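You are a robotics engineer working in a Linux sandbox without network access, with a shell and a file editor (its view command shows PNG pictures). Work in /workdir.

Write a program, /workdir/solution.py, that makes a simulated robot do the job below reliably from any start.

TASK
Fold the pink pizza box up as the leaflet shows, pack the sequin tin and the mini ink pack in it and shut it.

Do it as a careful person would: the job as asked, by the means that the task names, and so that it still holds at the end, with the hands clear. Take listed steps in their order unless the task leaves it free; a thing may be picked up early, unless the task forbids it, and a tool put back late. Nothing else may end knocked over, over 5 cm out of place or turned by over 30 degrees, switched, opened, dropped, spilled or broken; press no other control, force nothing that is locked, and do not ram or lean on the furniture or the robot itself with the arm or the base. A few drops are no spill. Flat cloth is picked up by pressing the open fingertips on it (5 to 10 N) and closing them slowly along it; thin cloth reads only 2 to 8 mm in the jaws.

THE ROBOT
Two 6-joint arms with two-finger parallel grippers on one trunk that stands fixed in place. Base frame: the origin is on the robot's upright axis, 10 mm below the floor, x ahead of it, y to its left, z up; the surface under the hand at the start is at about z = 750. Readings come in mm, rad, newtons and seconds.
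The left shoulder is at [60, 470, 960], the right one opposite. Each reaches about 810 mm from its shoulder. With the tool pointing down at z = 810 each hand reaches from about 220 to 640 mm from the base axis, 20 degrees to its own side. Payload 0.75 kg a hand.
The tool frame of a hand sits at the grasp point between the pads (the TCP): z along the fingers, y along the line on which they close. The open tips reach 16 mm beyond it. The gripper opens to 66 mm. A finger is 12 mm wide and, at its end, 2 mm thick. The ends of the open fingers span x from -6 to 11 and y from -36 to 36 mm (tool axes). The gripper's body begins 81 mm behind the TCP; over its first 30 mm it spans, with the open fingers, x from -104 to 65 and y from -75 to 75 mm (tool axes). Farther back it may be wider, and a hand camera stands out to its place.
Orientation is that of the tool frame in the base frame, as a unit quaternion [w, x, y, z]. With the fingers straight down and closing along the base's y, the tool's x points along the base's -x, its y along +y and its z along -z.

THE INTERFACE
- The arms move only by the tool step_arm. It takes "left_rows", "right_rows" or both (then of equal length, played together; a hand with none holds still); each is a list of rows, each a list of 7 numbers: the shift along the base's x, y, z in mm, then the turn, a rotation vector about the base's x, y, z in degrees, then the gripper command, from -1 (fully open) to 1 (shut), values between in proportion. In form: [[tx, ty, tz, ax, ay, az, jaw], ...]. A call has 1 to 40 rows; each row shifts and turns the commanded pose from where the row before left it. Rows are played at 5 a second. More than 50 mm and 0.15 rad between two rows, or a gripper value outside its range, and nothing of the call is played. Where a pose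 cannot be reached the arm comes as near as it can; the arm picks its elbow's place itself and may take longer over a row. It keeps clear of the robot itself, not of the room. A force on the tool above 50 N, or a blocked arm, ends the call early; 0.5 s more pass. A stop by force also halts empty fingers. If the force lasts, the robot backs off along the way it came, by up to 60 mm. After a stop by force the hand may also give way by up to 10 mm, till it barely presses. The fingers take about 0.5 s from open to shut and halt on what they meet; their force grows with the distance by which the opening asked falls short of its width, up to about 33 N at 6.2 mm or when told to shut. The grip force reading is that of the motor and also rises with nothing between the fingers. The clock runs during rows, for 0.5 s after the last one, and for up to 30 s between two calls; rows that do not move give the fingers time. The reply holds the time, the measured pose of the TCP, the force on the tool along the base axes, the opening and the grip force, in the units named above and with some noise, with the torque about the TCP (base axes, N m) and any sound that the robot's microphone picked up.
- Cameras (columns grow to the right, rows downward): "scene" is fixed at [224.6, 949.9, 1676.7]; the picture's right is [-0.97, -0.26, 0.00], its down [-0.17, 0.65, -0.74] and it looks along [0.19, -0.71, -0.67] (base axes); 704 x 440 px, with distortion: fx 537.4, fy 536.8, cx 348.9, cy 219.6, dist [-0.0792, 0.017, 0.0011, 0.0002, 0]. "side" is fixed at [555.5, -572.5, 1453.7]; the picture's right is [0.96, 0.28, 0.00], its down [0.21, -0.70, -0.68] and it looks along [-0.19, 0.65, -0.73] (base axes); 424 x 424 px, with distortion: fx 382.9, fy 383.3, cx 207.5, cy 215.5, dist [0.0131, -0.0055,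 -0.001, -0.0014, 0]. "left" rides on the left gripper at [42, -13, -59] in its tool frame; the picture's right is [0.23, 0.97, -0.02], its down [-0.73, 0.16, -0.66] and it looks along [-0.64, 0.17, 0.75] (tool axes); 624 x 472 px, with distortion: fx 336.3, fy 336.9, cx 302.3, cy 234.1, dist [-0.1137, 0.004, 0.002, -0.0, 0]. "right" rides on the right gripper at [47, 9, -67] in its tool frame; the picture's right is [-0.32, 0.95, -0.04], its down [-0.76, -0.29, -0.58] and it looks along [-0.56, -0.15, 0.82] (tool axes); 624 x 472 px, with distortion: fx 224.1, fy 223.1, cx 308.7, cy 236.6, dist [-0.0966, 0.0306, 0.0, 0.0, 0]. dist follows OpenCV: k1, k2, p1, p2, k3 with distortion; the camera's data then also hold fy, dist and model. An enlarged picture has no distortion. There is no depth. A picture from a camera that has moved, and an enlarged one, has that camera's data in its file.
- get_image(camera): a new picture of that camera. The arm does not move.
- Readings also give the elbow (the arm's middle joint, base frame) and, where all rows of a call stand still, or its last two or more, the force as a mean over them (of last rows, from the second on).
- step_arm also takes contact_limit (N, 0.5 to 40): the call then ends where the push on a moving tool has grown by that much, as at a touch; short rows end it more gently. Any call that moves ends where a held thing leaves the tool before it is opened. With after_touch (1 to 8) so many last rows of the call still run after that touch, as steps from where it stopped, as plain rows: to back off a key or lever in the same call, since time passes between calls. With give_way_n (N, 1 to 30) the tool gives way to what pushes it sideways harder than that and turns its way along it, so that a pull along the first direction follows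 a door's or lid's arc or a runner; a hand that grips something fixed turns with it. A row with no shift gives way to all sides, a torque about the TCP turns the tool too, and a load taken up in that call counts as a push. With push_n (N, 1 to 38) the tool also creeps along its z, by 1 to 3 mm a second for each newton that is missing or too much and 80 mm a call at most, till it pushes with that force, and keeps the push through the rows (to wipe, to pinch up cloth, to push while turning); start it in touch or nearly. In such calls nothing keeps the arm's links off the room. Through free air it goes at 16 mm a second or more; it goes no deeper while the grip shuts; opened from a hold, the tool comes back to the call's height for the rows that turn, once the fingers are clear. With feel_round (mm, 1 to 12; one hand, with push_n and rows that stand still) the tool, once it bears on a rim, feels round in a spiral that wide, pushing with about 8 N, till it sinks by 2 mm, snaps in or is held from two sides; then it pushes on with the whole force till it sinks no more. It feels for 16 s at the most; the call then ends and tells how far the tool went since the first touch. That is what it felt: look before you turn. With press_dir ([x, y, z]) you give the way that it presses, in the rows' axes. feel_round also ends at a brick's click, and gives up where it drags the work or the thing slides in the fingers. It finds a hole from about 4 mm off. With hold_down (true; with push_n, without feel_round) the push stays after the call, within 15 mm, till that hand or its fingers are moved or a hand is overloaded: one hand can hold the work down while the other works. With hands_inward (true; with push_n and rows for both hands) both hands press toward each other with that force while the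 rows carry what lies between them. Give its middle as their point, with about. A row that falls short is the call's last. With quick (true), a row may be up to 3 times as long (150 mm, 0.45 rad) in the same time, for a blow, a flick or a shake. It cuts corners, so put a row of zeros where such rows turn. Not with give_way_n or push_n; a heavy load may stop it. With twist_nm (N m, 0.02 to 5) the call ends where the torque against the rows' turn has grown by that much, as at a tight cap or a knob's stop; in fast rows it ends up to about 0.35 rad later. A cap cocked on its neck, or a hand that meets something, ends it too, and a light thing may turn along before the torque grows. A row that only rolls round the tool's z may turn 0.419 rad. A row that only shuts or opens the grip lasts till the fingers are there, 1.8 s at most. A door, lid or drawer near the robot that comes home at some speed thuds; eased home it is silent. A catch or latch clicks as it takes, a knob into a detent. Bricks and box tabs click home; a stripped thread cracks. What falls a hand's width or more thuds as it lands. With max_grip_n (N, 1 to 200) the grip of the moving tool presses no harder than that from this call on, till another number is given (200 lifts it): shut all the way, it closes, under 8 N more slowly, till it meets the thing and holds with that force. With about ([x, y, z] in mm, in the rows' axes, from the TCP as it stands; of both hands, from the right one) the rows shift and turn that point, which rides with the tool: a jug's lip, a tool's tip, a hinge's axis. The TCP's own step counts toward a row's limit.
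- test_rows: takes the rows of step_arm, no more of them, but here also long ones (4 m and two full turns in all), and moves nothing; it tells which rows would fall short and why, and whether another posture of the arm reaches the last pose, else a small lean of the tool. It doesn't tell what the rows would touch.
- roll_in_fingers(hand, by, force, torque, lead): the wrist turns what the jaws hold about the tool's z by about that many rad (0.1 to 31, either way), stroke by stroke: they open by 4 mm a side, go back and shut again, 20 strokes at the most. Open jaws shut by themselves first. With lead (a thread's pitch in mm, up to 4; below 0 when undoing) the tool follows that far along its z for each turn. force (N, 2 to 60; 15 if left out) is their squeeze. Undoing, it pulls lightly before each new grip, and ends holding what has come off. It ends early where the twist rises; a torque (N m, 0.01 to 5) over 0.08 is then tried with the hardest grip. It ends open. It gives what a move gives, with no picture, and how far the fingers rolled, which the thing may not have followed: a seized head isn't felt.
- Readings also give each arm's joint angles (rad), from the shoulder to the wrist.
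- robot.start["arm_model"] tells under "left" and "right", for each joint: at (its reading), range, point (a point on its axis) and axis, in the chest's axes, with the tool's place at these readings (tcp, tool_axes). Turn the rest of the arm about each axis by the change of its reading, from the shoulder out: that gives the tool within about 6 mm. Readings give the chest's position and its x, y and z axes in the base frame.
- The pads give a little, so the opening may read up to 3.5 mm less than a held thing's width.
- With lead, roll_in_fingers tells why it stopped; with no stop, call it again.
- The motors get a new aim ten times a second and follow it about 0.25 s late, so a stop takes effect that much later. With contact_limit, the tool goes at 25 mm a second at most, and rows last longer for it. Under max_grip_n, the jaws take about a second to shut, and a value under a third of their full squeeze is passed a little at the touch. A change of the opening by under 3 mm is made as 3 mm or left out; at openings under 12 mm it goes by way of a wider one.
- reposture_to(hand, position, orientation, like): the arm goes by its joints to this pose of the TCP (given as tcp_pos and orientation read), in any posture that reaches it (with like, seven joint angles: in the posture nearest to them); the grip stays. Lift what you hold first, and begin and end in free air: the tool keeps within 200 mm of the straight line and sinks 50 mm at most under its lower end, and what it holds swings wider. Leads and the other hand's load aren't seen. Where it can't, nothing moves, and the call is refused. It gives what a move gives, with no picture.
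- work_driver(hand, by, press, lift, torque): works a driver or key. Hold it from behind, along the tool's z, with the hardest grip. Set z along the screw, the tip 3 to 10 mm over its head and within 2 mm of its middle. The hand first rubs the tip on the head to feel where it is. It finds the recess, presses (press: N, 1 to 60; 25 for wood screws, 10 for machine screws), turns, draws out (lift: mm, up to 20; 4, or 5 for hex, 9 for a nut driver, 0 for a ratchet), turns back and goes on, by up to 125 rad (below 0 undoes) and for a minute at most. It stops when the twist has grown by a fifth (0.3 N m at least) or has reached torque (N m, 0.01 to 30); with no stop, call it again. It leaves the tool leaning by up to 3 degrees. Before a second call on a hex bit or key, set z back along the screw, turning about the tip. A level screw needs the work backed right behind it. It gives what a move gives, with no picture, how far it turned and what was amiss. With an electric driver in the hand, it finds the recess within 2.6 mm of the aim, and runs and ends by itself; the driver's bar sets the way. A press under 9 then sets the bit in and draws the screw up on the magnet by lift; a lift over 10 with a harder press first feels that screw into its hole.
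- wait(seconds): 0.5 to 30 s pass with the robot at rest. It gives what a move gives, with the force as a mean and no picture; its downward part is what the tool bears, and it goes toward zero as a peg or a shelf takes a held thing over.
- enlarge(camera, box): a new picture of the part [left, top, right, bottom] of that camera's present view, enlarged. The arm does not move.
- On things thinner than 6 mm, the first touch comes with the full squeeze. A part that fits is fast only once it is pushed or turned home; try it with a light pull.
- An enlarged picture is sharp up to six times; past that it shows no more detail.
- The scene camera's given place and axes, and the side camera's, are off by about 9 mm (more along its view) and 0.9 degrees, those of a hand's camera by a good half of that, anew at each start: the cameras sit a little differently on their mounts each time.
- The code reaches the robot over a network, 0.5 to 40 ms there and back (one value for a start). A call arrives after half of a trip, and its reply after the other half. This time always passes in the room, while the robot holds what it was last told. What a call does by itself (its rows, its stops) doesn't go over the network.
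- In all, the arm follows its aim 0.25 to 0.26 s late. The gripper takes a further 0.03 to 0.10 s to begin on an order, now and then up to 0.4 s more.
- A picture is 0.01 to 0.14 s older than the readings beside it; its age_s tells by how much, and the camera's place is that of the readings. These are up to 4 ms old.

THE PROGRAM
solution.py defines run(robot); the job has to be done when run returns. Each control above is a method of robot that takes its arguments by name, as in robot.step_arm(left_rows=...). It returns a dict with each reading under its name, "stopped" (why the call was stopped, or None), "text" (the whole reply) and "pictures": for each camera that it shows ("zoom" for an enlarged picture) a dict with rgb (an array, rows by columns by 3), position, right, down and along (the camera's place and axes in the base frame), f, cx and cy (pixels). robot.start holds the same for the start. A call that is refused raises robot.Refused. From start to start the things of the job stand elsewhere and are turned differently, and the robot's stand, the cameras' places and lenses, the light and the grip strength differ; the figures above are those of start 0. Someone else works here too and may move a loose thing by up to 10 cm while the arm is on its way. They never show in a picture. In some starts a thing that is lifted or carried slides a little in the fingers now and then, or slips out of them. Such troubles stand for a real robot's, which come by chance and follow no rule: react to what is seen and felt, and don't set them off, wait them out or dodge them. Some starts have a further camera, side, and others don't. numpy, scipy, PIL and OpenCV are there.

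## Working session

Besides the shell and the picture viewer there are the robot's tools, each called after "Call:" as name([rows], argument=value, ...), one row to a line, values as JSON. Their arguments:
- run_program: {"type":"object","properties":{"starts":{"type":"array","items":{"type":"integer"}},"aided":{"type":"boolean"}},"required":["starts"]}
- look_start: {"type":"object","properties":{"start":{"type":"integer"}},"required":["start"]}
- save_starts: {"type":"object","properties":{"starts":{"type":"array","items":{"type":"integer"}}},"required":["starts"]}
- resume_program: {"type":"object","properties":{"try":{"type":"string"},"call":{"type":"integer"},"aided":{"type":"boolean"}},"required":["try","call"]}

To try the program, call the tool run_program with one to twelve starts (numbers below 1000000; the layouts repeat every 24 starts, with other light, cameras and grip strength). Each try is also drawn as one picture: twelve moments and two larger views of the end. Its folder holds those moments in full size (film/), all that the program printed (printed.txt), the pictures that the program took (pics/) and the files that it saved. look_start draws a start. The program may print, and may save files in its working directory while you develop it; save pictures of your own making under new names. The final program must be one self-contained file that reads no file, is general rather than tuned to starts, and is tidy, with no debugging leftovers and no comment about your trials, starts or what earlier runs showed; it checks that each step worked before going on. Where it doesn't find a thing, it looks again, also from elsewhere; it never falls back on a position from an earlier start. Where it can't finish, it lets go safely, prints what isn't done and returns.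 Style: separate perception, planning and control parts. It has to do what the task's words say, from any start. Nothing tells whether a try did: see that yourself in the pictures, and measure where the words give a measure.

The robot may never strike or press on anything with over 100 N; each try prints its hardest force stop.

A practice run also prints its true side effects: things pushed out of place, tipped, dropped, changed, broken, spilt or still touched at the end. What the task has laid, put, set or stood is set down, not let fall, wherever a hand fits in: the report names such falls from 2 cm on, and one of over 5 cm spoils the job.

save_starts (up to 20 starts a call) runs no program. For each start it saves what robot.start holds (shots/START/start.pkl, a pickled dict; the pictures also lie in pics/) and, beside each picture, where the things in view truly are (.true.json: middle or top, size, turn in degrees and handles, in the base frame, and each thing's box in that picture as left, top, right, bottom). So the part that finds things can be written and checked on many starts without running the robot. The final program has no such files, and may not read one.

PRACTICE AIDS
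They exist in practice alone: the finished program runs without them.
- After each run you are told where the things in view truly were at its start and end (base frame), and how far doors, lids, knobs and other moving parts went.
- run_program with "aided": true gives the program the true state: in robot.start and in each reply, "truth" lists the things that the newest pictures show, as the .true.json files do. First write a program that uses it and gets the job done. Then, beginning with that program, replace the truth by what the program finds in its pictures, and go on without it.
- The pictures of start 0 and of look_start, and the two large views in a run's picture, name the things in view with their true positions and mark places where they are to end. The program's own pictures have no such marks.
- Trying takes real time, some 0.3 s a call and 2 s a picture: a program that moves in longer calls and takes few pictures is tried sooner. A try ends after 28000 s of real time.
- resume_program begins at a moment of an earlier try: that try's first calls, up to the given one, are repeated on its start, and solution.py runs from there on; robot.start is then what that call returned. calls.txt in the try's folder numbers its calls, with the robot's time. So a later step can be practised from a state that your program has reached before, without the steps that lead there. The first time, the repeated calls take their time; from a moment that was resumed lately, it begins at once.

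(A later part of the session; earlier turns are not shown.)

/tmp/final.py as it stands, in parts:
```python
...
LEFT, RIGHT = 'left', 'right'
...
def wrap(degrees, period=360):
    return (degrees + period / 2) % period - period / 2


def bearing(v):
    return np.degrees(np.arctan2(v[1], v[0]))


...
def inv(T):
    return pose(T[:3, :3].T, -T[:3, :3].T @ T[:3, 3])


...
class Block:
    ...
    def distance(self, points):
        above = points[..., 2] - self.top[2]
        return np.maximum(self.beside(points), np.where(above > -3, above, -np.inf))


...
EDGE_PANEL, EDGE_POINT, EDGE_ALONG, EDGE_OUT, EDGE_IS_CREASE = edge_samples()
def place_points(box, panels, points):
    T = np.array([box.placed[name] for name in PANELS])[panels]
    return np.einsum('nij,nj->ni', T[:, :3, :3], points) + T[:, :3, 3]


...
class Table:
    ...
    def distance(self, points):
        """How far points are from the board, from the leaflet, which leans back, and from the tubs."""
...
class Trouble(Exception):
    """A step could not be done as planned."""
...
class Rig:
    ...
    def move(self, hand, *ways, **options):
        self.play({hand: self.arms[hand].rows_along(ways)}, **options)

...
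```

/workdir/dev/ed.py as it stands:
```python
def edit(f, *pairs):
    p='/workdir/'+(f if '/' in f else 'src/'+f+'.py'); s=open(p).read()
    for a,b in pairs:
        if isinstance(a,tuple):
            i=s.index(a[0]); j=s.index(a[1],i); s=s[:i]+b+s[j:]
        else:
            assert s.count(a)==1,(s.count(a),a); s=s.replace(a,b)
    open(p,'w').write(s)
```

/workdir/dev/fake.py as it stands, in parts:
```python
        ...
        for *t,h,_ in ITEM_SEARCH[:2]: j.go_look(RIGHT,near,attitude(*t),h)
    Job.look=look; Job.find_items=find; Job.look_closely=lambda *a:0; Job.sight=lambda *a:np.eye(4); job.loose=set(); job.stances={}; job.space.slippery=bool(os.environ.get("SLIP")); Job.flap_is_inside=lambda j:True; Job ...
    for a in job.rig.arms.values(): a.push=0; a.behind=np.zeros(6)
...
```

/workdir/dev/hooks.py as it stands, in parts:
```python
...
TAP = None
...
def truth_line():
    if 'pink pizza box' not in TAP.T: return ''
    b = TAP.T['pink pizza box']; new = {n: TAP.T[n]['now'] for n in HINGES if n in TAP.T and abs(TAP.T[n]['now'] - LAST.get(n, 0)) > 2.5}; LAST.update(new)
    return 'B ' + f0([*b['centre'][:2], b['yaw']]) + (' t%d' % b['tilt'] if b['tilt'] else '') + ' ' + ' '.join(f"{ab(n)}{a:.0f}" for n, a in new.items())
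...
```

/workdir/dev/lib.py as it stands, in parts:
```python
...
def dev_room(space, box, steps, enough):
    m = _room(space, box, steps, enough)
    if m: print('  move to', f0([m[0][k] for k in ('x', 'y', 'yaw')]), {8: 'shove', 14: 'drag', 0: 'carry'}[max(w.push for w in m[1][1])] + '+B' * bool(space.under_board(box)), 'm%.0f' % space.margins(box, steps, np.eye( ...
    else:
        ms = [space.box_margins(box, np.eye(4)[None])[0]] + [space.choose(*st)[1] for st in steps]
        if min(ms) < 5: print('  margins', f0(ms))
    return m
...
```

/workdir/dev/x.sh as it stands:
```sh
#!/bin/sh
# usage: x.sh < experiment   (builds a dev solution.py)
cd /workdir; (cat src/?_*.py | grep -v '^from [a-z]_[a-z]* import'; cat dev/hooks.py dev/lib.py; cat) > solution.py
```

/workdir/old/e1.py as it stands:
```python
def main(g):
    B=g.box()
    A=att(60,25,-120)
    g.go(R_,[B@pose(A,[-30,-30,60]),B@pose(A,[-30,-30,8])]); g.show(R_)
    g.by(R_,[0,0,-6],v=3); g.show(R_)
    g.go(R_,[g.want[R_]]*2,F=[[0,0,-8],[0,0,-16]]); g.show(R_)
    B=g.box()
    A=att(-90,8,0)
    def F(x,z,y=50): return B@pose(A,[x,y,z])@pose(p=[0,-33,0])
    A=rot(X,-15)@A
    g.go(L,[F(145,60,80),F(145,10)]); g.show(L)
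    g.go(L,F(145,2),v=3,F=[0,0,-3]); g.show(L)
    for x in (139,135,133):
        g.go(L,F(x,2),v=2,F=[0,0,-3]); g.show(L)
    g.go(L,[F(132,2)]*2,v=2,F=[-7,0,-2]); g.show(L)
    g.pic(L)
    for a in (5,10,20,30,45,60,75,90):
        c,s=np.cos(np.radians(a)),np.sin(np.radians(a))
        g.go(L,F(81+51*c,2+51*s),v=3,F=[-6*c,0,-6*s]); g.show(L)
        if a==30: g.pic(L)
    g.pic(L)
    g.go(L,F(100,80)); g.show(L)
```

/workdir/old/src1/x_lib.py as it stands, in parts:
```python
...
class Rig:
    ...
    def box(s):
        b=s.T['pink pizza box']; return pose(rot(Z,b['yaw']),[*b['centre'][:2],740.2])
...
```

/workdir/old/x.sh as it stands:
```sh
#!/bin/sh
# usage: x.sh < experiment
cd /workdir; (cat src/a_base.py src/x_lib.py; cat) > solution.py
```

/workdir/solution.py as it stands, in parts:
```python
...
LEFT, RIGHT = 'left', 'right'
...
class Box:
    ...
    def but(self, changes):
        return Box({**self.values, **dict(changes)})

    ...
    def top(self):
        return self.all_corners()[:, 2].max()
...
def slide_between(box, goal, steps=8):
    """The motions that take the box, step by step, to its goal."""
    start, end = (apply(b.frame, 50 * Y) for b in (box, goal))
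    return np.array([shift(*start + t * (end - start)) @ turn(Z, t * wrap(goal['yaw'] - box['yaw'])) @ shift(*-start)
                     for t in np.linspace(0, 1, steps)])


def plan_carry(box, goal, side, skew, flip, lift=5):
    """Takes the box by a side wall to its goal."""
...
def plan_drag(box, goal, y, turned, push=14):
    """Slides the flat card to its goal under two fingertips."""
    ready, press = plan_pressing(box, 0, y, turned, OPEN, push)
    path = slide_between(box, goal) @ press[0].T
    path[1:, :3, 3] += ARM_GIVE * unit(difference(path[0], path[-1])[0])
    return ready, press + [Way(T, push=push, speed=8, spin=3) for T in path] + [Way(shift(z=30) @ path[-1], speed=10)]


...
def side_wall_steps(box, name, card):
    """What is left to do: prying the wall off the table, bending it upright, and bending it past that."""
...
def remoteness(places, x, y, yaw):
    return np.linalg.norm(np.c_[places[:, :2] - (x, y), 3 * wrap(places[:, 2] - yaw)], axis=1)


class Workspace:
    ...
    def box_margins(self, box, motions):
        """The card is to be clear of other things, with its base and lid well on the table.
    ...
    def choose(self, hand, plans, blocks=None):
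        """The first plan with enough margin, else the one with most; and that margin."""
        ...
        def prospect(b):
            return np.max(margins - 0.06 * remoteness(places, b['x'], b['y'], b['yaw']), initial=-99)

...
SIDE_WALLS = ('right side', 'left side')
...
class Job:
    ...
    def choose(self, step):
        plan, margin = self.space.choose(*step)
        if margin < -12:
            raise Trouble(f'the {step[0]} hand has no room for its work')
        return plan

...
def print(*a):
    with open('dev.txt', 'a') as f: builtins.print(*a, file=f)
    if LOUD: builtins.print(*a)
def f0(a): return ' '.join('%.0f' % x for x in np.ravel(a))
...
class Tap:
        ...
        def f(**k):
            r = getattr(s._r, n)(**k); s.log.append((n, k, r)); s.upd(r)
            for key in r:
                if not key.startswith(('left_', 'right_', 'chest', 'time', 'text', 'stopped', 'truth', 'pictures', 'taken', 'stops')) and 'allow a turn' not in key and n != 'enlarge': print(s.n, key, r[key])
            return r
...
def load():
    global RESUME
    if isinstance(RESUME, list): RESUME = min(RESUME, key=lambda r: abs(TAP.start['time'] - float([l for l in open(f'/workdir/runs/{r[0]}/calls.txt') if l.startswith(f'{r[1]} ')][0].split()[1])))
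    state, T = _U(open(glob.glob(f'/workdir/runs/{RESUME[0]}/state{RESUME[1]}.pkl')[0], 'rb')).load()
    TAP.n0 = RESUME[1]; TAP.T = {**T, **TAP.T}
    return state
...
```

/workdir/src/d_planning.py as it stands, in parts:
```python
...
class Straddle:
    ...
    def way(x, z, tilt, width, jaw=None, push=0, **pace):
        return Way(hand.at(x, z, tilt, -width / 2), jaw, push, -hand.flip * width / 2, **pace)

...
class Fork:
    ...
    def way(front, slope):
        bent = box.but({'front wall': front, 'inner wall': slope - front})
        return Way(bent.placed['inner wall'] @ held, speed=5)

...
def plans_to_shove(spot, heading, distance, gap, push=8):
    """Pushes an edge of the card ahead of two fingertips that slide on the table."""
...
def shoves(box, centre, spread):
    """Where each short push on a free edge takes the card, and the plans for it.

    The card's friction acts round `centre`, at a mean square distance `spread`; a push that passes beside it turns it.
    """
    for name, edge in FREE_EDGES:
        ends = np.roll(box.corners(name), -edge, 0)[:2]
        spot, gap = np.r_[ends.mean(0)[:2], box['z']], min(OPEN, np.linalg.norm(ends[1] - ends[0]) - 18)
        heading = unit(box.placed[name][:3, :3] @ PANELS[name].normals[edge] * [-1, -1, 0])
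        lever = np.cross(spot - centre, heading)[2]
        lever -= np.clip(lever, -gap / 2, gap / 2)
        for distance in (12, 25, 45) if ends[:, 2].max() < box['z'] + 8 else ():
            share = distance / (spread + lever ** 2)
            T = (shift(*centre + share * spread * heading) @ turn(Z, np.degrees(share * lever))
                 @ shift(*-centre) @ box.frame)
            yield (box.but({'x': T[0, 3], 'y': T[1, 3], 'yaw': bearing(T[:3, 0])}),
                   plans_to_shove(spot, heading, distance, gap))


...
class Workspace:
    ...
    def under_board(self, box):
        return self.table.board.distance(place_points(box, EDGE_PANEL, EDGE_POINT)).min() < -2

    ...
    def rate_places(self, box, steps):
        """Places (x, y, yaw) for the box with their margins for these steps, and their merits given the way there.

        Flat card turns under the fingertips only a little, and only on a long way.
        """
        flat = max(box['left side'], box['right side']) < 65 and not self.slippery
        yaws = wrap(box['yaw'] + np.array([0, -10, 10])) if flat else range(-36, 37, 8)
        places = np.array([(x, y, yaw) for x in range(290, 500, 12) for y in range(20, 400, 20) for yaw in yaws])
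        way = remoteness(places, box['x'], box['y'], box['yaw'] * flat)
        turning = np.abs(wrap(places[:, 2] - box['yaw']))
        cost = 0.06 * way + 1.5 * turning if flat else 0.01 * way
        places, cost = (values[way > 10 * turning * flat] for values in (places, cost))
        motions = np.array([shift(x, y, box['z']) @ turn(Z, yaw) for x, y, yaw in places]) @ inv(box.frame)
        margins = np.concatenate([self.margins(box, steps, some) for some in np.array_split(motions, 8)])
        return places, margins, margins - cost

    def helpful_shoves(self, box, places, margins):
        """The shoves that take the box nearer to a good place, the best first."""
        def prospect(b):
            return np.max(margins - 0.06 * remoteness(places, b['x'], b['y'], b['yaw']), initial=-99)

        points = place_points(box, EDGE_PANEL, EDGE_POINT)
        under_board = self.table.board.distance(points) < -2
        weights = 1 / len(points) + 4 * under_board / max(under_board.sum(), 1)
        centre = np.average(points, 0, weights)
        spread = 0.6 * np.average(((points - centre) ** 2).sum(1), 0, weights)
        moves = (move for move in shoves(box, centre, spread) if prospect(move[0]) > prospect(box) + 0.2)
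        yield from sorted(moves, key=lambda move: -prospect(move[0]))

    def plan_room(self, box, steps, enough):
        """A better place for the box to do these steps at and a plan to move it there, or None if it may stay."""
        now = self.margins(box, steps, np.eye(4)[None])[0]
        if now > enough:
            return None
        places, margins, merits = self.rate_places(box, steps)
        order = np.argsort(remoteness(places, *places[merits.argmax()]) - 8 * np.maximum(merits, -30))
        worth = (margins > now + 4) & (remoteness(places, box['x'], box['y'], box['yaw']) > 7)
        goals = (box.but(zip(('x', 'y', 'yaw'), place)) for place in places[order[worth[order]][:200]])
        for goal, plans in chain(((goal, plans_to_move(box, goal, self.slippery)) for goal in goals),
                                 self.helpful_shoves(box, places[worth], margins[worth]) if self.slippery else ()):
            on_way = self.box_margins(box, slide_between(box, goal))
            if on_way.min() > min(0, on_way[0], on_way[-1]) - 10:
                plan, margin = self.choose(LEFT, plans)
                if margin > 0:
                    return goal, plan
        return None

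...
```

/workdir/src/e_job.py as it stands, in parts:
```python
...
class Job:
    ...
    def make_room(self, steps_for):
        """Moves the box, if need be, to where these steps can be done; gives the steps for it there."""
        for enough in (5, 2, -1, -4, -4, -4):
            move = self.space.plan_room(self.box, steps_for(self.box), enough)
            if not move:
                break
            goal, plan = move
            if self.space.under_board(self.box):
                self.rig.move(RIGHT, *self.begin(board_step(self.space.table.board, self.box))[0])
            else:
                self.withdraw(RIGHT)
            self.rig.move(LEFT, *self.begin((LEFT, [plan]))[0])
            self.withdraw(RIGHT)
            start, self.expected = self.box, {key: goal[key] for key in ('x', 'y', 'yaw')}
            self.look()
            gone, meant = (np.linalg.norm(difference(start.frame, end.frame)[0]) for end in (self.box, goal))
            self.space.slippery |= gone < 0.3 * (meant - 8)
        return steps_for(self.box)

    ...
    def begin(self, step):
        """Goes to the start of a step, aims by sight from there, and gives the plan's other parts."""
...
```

```bash
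cat /tmp/f0.txt /tmp/f1.txt | sed 's/|side//' | cut -c1-330
```

```text
17  >314 180 -7 drag m-99 >434 180 12 carry m-31
20  >314 160 2 drag m-99 >434 180 12 carry m-31
22  >374 220 12 carry m-99
10  >434 200 -4 carry m-34
21  >338 160 7 drag m-99 >434 180 4 carry m-32
3  >386 220 36 carry m-72
33  >410 200 28 carry m-99
47  >326 200 -6 drag m-99 >434 200 -4 carry m-55
98  >446 300 4 carry m-99
100  >434 140 16 drag m-99 >350 200 4 carry m-99
101  >410 60 38 drag m-99 >362 80 28 carry m3
110  >326 180 1 drag m-99 >398 60 36 carry m-46
111  >290 180 -27 drag m-99 >434 180 12 carry m-39
112  >410 380 -42 drag m-99
107  >314 220 -20 drag m-99 >434 220 -4 carry m-27
108  >446 160 17 drag m-99 >398 320 -4 carry m-99
115  >434 220 -16 drag m-99 >374 220 12 carry m-99
127  >290 140 -3 drag m-99 >434 220 4 carry m-49
138  >458 180 5 drag+B m-29 >422 380 -36 carry m-99
145  >326 280 31 drag+B m-20 >398 280 36 carry m-34
157  >314 220 5 drag+B m-28 >422 240 20 drag m-31
240  >434 180 -2 drag m-99 >386 200 20 carry m-99
246 
248  >446 180 -20 drag m-99 >398 320 4 carry m-99
190.484 MB

real	3m9.979s
user	2m59.550s
sys	0m7.896s
17  >324 75 3 shove m-99 >329 105 14 shove m-99 >422 120 28 carry m-42
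20  >406 88 13 shove m-99 >369 80 18 shove m-99 >355 123 18 shove m-99 >434 180 12 carry m-40
22  >374 220 12 carry m-99
10  >434 200 -4 carry m-34
21  >434 164 2 shove m-7 >386 200 20 carry m-99
3  >386 220 36 carry m-72
33  >410 200 28 carry m-99
47  >321 182 -6 shove m-99 >434 200 -4 carry m-61
98  >440 308 116 shove m-99 >434 319 106 shove m-99
100  >402 50 27 shove m-99 margins 18 23 5 11 >397 44 36 shove m5 >410 120 36 carry m2
101  margins 17 3 -99 -99 margins 17 -99 -99 Trying again: the left hand has no room for its work margins 17 -99 -99 Trying again: the left hand has no room for its work margins 17 -99 -99 Trying again: the left hand has no room for its work margins 17 -99 -99 Trying again: the left hand has no room for its work margins 17 -99 -
110  >351 138 0 shove m-99 >338 139 11 shove m-99 >398 60 36 carry m-46
111  >343 114 -17 shove m-99 >332 118 -6 shove m-99 >341 147 4 shove m-99 >346 176 14 shove m-99 >434 180 12 carry m-43
112  >360 127 -37 shove m-99 >330 150 -31 shove m-99 >297 170 -26 shove m-99 >291 173 -20 shove m-99 >434 180 4 carry m-62
107  >354 127 -14 shove m-99 >343 131 -4 shove m-99 >304 134 2 shove m-99 >434 200 4 carry m-40
108  >464 49 18 shove m-99 >449 75 8 shove m-99 >436 74 18 shove m-99 >421 100 8 shove m-99 margins 47 4 6 4 >415 144 8 shove m4 >437 149 18 shove m-6 >398 320 -4 carry m-99
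115  >429 164 -10 shove m-99 >386 200 20 carry m-99
127  >328 53 3 shove m-99 >315 53 13 shove m-99 >305 97 13 shove m-99 >434 220 4 carry m-35
138  >422 -9 13 shove+B m-29 margins -31 -99 10 -99 Trying again: the left hand has no room for its work margins -31 -99 10 -99 Trying again: the left hand has no room for its work margins -31 -99 10 -99 Trying again: the left hand has no room for its work margins -31 -99 10 -99 Trying again: the left hand has no room for its wo
145  >363 231 38 shove+B m-20 margins -16 10 6 21 margins -16 6 21 >392 242 30 shove+B m-16 margins -11 21 >398 280 36 carry+B m-11
157  >311 183 19 shove+B m-28 >301 186 22 shove+B m-4 margins 3 54 53 20 >297 193 19 shove m3 >422 240 20 carry m-42
240  >419 148 -2 shove m-99 margins 96 36 4 15 >427 176 8 shove m4 >362 180 12 carry m-99
246 
248  >467 103 -10 shove m-99 >455 106 1 shove m-99 >443 106 11 shove m-99 >430 104 21 shove m-99 >398 320 4 carry m-99
190.512 MB

real	11m59.370s
user	11m2.163s
sys	0m52.417s
```

```bash
cd /workdir/dev; cat > /tmp/ed2.py <<'E'
from ed import edit
edit('d_planning',
(("def plans_to_move(box, goal, slippery):", "        yield from (plan_drag("), '''def standing_walls(box):
    return [side for side in ('right', 'left') if box[side + ' side'] > 65]


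def plans_to_move(box, goal, slips):
    """Fingertips that have slipped on the card before are not tried often again, and never beside a standing wall."""
    walls = standing_walls(box)
    yield from (plan_carry(box, goal, side, skew, flip) for skew, side, flip in product((0, 20, -20), walls, (1, -1)))
    if slips < (4, 1, 0)[len(walls)]:
'''),
("flat = max(box['left side'], box['right side']) < 65 and not self.slippery\n", "flat = not standing_walls(box) and not shoved\n"),
("def rate_places(self, box, steps):", "def rate_places(self, box, steps, shoved=False):"),
("        self.slippery = False\n", "        self.slips = 0\n"),
(("    def helpful_shoves(", "        def prospect("), '''    def direct_moves(self, box, steps, now):
        """Places with more margin than now, the best first, each with the plans that take the box there."""
        places, margins, merits = self.rate_places(box, steps)
        order = np.argsort(remoteness(places, *places[merits.argmax()]) - 8 * np.maximum(merits, -30))
        worth = (margins > now + 4) & (remoteness(places, box['x'], box['y'], box['yaw']) > 7)
        for place in places[order[worth[order]][:200]]:
            goal = box.but(zip(('x', 'y', 'yaw'), place))
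            yield goal, plans_to_move(box, goal, self.slips)

    def helpful_shoves(self, box, steps, now):
        """The shoves that take the box nearer to a place with more margin than now, the best first."""
'''),
("""            return np.max(margins - 0.06 * remoteness(places, b['x'], b['y'], b['yaw']), initial=-99)

""", """            merits = margins - 0.06 * remoteness(places, b['x'], b['y'], b['yaw'])
            return merits[margins > now + 4].max(initial=-99)

        places, margins, _ = self.rate_places(box, steps, shoved=True)
"""),
(("        places, margins, merits = self.rate_places(box, steps)\n        order = np.argsort(remoteness(places, *places[merits.argmax()]) - 8 * np.maximum(merits, -30))\n        worth = (margins > now + 4) & (remoteness(places, box['x'], box['y'], box['yaw']) > 7)\n        goals", "            on_way = self.box_margins("),
"""        direct, shoving = self.direct_moves(box, steps, now), self.helpful_shoves(box, steps, now) if self.slips else ()
        for goal, plans in chain(direct, shoving) if standing_walls(box) else chain(shoving, direct):
"""))
edit('e_job', ("self.space.slippery |= gone", "self.space.slips += gone"))
E
PYTHONPATH=.:$PYTHONPATH python3 /tmp/ed2.py; sed -i 's/job.space.slippery=bool/job.space.slips=bool/' fake.py; ./x.sh < e1.py
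cat > ld.py <<'E'
"""ld(run, k=0): k-th saved Job of an aided run, with the dev build's code in globals"""
import sys,glob,os
src=open('/workdir/solution.py').read(); G={'__name__':'sol'}; exec(src,G); globals().update({k:v for k,v in G.items() if k not in('print','__name__')})
def ld(run,k=0):
    fs=sorted(glob.glob(f'/workdir/runs/{run}/state*.pkl'),key=lambda f:int(f.split('state')[1][:-4]))
    (job,_),_=G['_U'](open(fs[k],'rb')).load(); job.space.slips=0; job.space.packed=getattr(job.space,'packed',[]); return job
E
cat > /tmp/t1.py <<'E'
from ld import *
for run,b0 in (('070_start101',None),('076_start138',None),('076_start138',(422,-9,13)),('076_start145',None)):
    job=ld(run); sp,box=job.space,job.box; sp.slips=1
    if b0: box=box.but(zip(('x','y','yaw'),b0))
    print(run,f0([box[k] for k in('x','y','yaw')]),'board',f0(sp.table.board.top[:2]))
    for name in SIDE_WALLS:
        steps=side_wall_steps(box,name,job.card); now=sp.margins(box,steps,np.eye(4)[None])[0]
        P,M,_=sp.rate_places(box,steps,True); m=M-0.06*remoteness(P,box['x'],box['y'],box['yaw'])
        print(' ',name,'now %.0f'%now,'best',P[m.argmax()],'%.0f %.0f'%(M[m.argmax()],m.max()),end=': ')
        for goal,plans in sp.helpful_shoves(box,steps,now):
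            w=sp.box_margins(box,slide_between(box,goal)); print(f0([goal[k]-box[k] for k in('x','y','yaw')]),'w%.0f h%.0f'%(w[-1],sp.choose(LEFT,plans)[1]),end='; ')
        print()
E
PYTHONPATH=.:$PYTHONPATH python3 /tmp/t1.py
```

```text
070_start101 446 36 38 board 339 -249
  right side now -99 best [386  80  36] 18 14: -27 36 -0 w31 h-99; -15 20 -0 w26 h-99; -23 19 -10 w15 h-99; -13 11 -6 w20 h-99; -13 27 10 w16 h-99; -7 10 -0 w23 h-99; -7 15 6 w8 h-99; -6 5 -3 w24 h-99; -3 7 3 w13 h-99; -36 -28 -1 w-18 h5; 
  left side now -99 best [422  80  36] 18 15: -27 36 -0 w31 h-99; -15 20 -0 w26 h-99; -23 19 -10 w15 h-99; -13 11 -6 w20 h-99; -7 10 -0 w23 h-99; -7 15 6 w8 h-99; -13 27 10 w16 h-99; -6 5 -3 w24 h-99; -3 7 3 w13 h-99; 
076_start138 444 -12 5 board 405 -275
  right side now -29 best [398 300  -4] 1 -18: -12 46 3 w6 h-99; -6 26 2 w-7 h-99; 25 24 -13 w-4 h-99; -33 17 13 w-20 h-99; 14 14 -7 w-13 h-99; -3 12 1 w-18 h-99; -18 10 7 w-26 h-99; 7 7 -3 w-19 h-99; -9 5 4 w-27 h-99; 
  left side now -29 best [458 180  20] 18 6: -12 46 3 w6 h-99; -6 26 2 w-7 h-99; -33 17 13 w-20 h-99; -3 12 1 w-18 h-99; -18 10 7 w-26 h-99; 25 24 -13 w-4 h-99; 14 14 -7 w-13 h-99; -9 5 4 w-27 h-99; 7 7 -3 w-19 h-99; 45 6 -0 w-11 h-99; -21 3 8 w-31 h18; 25 4 -0 w-28 h-99; -18 2 6 w-30 h11; 
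076_start138 422 -9 13 board 405 -275
  right side now -31 best [398 300  -4] 1 -18: -20 44 4 w6 h-99; 21 27 -12 w-3 h-99; -11 24 2 w-8 h-99; 12 16 -7 w-12 h-99; -5 12 1 w-20 h-99; 6 8 -3 w-21 h-99; 43 13 0 w-8 h-99; -19 8 7 w-25 h-99; 24 7 0 w-27 h-99; -35 12 13 w-20 h-99; 
  left side now -31 best [458 180  20] 18 6: -20 44 4 w6 h-99; -11 24 2 w-8 h-99; 21 27 -12 w-3 h-99; 43 13 0 w-8 h-99; 12 16 -7 w-12 h-99; -5 12 1 w-20 h-99; 24 7 0 w-27 h-99; 6 8 -3 w-21 h-99; 11 3 0 w-26 h-99; -19 8 7 w-25 h-99; 
076_start145 384 237 31 board 396 -14
  right side now -20 best [338 280  36] 18 14: -36 34 6 w23 h-14; -20 19 3 w6 h-14; -37 2 13 w-3 h-1; -21 2 7 w-9 h-1; -10 9 2 w-5 h-14; -21 -6 8 w-16 h6; -10 1 3 w-13 h-1; -18 -5 6 w-17 h5; -19 -6 7 w-17 h27; -29 -10 8 w-20 h4; -32 -10 11 w-18 h5; -12 -3 4 w-16 h6; -14 -4 4 w-18 h4; -11 -3 4 w-16 h31; -9 -2 3 w-16 h5; -6 -1 2 w-16 h6; -5 -1 2 w-16 h33; -22 -11 0 w-26 h4; 
  left side now -16 best [386 260  36] -3 -4: 8 33 -11 w8 h-9; -20 19 3 w6 h-14; 5 19 -6 w3 h-9; -10 9 2 w-5 h-14; 2 9 -3 w-7 h-9; -10 1 3 w-13 h-1; 22 3 -8 w-14 h-28; 30 7 -8 w-10 h22; 18 3 -6 w-13 h23; -21 2 7 w-9 h-1; 19 2 -7 w-15 h-38; 10 7 0 w-9 h-21; 32 5 -11 w-13 h23; -12 -3 4 w-16 h6; -11 -3 4 w-16 h31; 
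```

```bash
cd /workdir/dev; cat > /tmp/ed3.py <<'E'
from ed import edit
edit('d_planning',
("""        flat = not standing_walls(box) and not shoved
        yaws = wrap(box['yaw'] + np.array([0, -10, 10])) if flat else range(-36, 37, 8)
""","""        flat = shoved or not standing_walls(box)
        turns = np.arange(-30, 31, 10) if shoved else np.array([0, -10, 10])
        yaws = wrap(box['yaw'] + turns) if flat else range(-36, 37, 8)
"""),
("values[way > 10 * turning * flat]", "values[way > 10 * turning * (flat and not shoved)]"),
("Flat card turns under the fingertips only a little, and only on a long way.", "Flat card that is dragged turns under the fingertips only a little, and only on a long way."),
("a plan to move it there, or None if it may stay.", "the step that moves it there; None if it stays."),
("""                plan, margin = self.choose(LEFT, plans)
                if margin > 0:
                    return goal, plan
""","""                plan, margin = self.choose(hand, plans)
                if margin > 0:
                    return goal, (hand, [plan])
"""),
("for goal, plans in chain(direct", "for goal, hand, plans in chain(direct"),
("yield goal, plans_to_move(", "yield goal, LEFT, plans_to_move("),
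("""            yield (box.but({'x': T[0, 3], 'y': T[1, 3], 'yaw': bearing(T[:3, 0])}),
                   plans_to_shove(spot, heading, distance, gap))
""","""            goal = box.but({'x': T[0, 3], 'y': T[1, 3], 'yaw': bearing(T[:3, 0])})
            yield from ((goal, hand, plans_to_shove(spot, heading, distance, gap)) for hand in (LEFT, RIGHT))
"""),
("takes the card, and the plans for it.", "takes the card, with a hand and its plans for it."),
("""        yield from sorted(moves, key=lambda move: -prospect(move[0]))
""","""        yield from sorted(moves, key=lambda move: (move[1] == RIGHT and under_board.any(), -prospect(move[0])))
"""),
('''more margin than now, the best first."""
        def prospect''','''more margin than now, the best first.

        If the board lies on the card, the right hand is rather kept free to hold it.
        """
        def prospect'''))
edit('e_job', ("""            goal, plan = move
            if self.space.under_board(self.box):
""","""            goal, step = move
            if step[0] == LEFT and self.space.under_board(self.box):
"""),
("self.rig.move(LEFT, *self.begin((LEFT, [plan]))[0])","self.rig.move(step[0], *self.begin(step)[0])"))
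edit('dev/lib.py',("[max(w.push for w in m[1][1])]","[max(w.push for w in m[1][1][0][1])] + 'R' * (m[1][0] == RIGHT)"))
E
PYTHONPATH=.:$PYTHONPATH python3 /tmp/ed3.py; ./x.sh < e1.py
(SLIP=1 UPTO=2 timeout 560 python3 -u fake.py $(cut -d' ' -f1-12 layouts.txt)) > /tmp/f0.txt 2>&1 & (SLIP=1 UPTO=2 timeout 560 python3 -u fake.py $(cut -d' ' -f13-24 layouts.txt)) > /tmp/f1.txt 2>&1; wait; cat /tmp/f0.txt /tmp/f1.txt | sed 's/|side//;s/ m-99//g' | cut -c1-330
```

```text
10  >434 200 -4 carry m-34
3  >386 220 36 carry m-72
33  >410 200 28 carry
98  >446 300 4 carry
100  >402 50 27 shove margins 18 23 5 11 >397 44 36 shove m5 >410 120 36 carry m2
101  >433 47 32 shoveR >421 58 26 shove margins 19 18 24 3 >410 53 37 shove m3 >362 80 28 carry
107  >354 127 -14 shove >343 131 -4 shove >304 134 2 shove >434 200 4 carry m-40
127  >328 53 3 shove >290 51 8 shove >292 81 18 shove >434 220 4 carry m-48
145  >363 231 38 shove+B m-20 >338 280 38 drag+B m-16 >398 280 36 carry m-25
240  >419 148 -2 shove margins 96 36 4 15 >427 176 8 shove m4 >362 180 12 carry
246 
248  >467 103 -10 shove >455 106 1 shove >443 106 11 shove >438 131 11 shoveR >398 320 4 carry
186.368 MB
17  >324 75 3 shove >329 105 14 shove >422 120 28 carry m-42
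20  >406 88 13 shove >369 80 18 shove >357 77 29 shove >398 80 36 carry m-25
22  >374 220 12 carry
21  >351 153 6 shove margins 68 48 4 47 >346 198 6 shove m4 >434 200 -4 carry m-27
47  >321 182 -6 shove >434 200 -4 carry m-61
110  >351 138 0 shove >338 139 11 shove >398 60 36 carry m-46
111  >343 114 -17 shove >332 118 -6 shove >341 147 4 shove >334 143 14 shove >434 180 12 carry m-43
112  >360 127 -37 shove >330 150 -31 shove >297 170 -26 shove >286 176 -15 shove >434 180 4 carry m-68
108  >407 79 17 shoveR >394 122 17 shoveR m-2 >415 130 27 shove m-18 >405 142 22 shove m-17 >416 148 27 shove m-16 >458 160 27 drag m-20 >398 320 -4 carry
115  >429 164 -10 shove >386 200 20 carry
138  >422 -9 13 shove+B m-29 >443 18 0 shoveR+B m-31 >422 20 8 shove+B >452 41 -7 shove+B >457 86 -7 shoveR >462 131 -7 shoveR >468 176 -7 shove >455 178 4 shove >422 380 -36 carry
157  >311 183 19 shove+B m-28 >301 186 22 shove+B m-4 margins 3 54 53 20 >297 193 19 shove m3 >422 240 20 carry m-42
186.176 MB
```

```bash
cd /workdir/dev; cat > /tmp/ed4.py <<'E'
from ed import edit
edit('d_planning',
(("    def helpful_shoves(", "    def plan_room("), '''    def helpful_shoves(self, box, steps, now):
        """The shoves that gain margin or, while there is none, take the box nearer to a good place; the best first.

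        If the board lies on the card, the right hand is rather kept free to hold it.
        """
        def prospect(b, margin):
            merits = margins - 0.06 * remoteness(places, b['x'], b['y'], b['yaw'])
            return margin if margin > -4 else merits[margins > now + 4].max(initial=-99) - self.AMPLE - 4

        places, margins, _ = self.rate_places(box, steps, shoved=True)
        points = place_points(box, EDGE_PANEL, EDGE_POINT)
        under_board = self.table.board.distance(points) < -2
        weights = 1 / len(points) + 4 * under_board / max(under_board.sum(), 1)
        centre = np.average(points, 0, weights)
        moves = list(shoves(box, centre, 0.6 * np.average(((points - centre) ** 2).sum(1), 0, weights)))
        reached = self.margins(box, steps, np.array([move[0].frame for move in moves]) @ inv(box.frame))
        gains = {move: prospect(move[0], margin) - prospect(box, now) for move, margin in zip(moves, reached)}
        yield from sorted((move for move in moves if gains[move] > 0.2),
                          key=lambda move: (move[1] == RIGHT and under_board.any(), -gains[move]))

'''))
E
PYTHONPATH=.:$PYTHONPATH python3 /tmp/ed4.py; ./x.sh < e1.py
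(SLIP=1 UPTO=2 timeout 560 python3 -u fake.py $(cut -d' ' -f1-12 layouts.txt)) > /tmp/f0.txt 2>&1 & (SLIP=1 UPTO=2 timeout 560 python3 -u fake.py $(cut -d' ' -f13-24 layouts.txt)) > /tmp/f1.txt 2>&1; wait; cat /tmp/f0.txt /tmp/f1.txt | sed 's/|side//;s/ m-99//g' | grep -e shove -e rror | cut -c1-330
```

```text
100  >408 48 26 shove >410 120 36 carry
101  >423 55 27 shoveR margins 15 17 27 2 >411 50 38 shove m2 >362 80 28 carry
107  >354 127 -14 shove >343 131 -4 shove >304 134 2 shove >434 200 4 carry m-40
127  >328 53 3 shove >290 51 8 shove >283 96 8 shove >434 220 4 carry m-53
145  >363 231 38 shove+B m-20 >338 280 38 drag+B m-16 >398 280 36 carry m-25
240  >419 148 -2 shove margins 96 36 4 15 >432 148 3 shove m4 >374 160 20 carry
248  >467 103 -10 shove >455 106 1 shove >443 106 11 shove >430 104 21 shove >398 320 4 carry
17  >324 75 3 shove >286 73 9 shove >398 80 36 carry m-55
20  >406 88 13 shove >369 80 18 shove >366 110 28 shove >434 180 12 carry m-20
21  >358 154 13 shove >434 180 4 carry m-36
47  >328 182 -0 shove >434 200 -4 carry m-56
110  >351 138 0 shove >312 138 6 shove >398 60 36 carry m-34
111  >343 114 -17 shove >332 118 -6 shove >294 122 -1 shove >398 120 36 carry m-45
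112  >360 127 -37 shove >330 150 -31 shove >297 170 -26 shove >290 170 -16 shove >434 180 4 carry m-64
108  >407 79 17 shoveR >419 83 23 shoveR m-2 >398 320 -4 carry
115  >422 166 -16 shove >362 200 12 carry
138  >422 -9 13 shove+B m-29 >443 18 0 shoveR+B m-31 >422 20 8 shove+B >452 41 -7 shove+B >457 86 -7 shoveR >462 131 -7 shoveR >468 176 -7 shove >455 178 4 shove >422 380 -36 carry
157  >311 183 19 shove+B m-28 >291 189 26 shove+B m-4 >422 240 20 carry m-44
```

```bash
cd /workdir/dev; cat > e91.py <<'E'
def after(job, i):
    if i == 0:
        job.space.slips = 1; job.full = abs(job.box['x'] - 384) + abs(job.box['y'] - 237) + abs(job.box['yaw'] - 31) < 30
        print('start', truth_line(), 'board', TAP.T['small project board']['centre'])
    if i == 1:
        print('board', TAP.T['small project board']['centre'])
        if not job.full: raise SystemExit if False else Trouble('end of test')
E
./x.sh < e91.py
```

```text
(no output)
```

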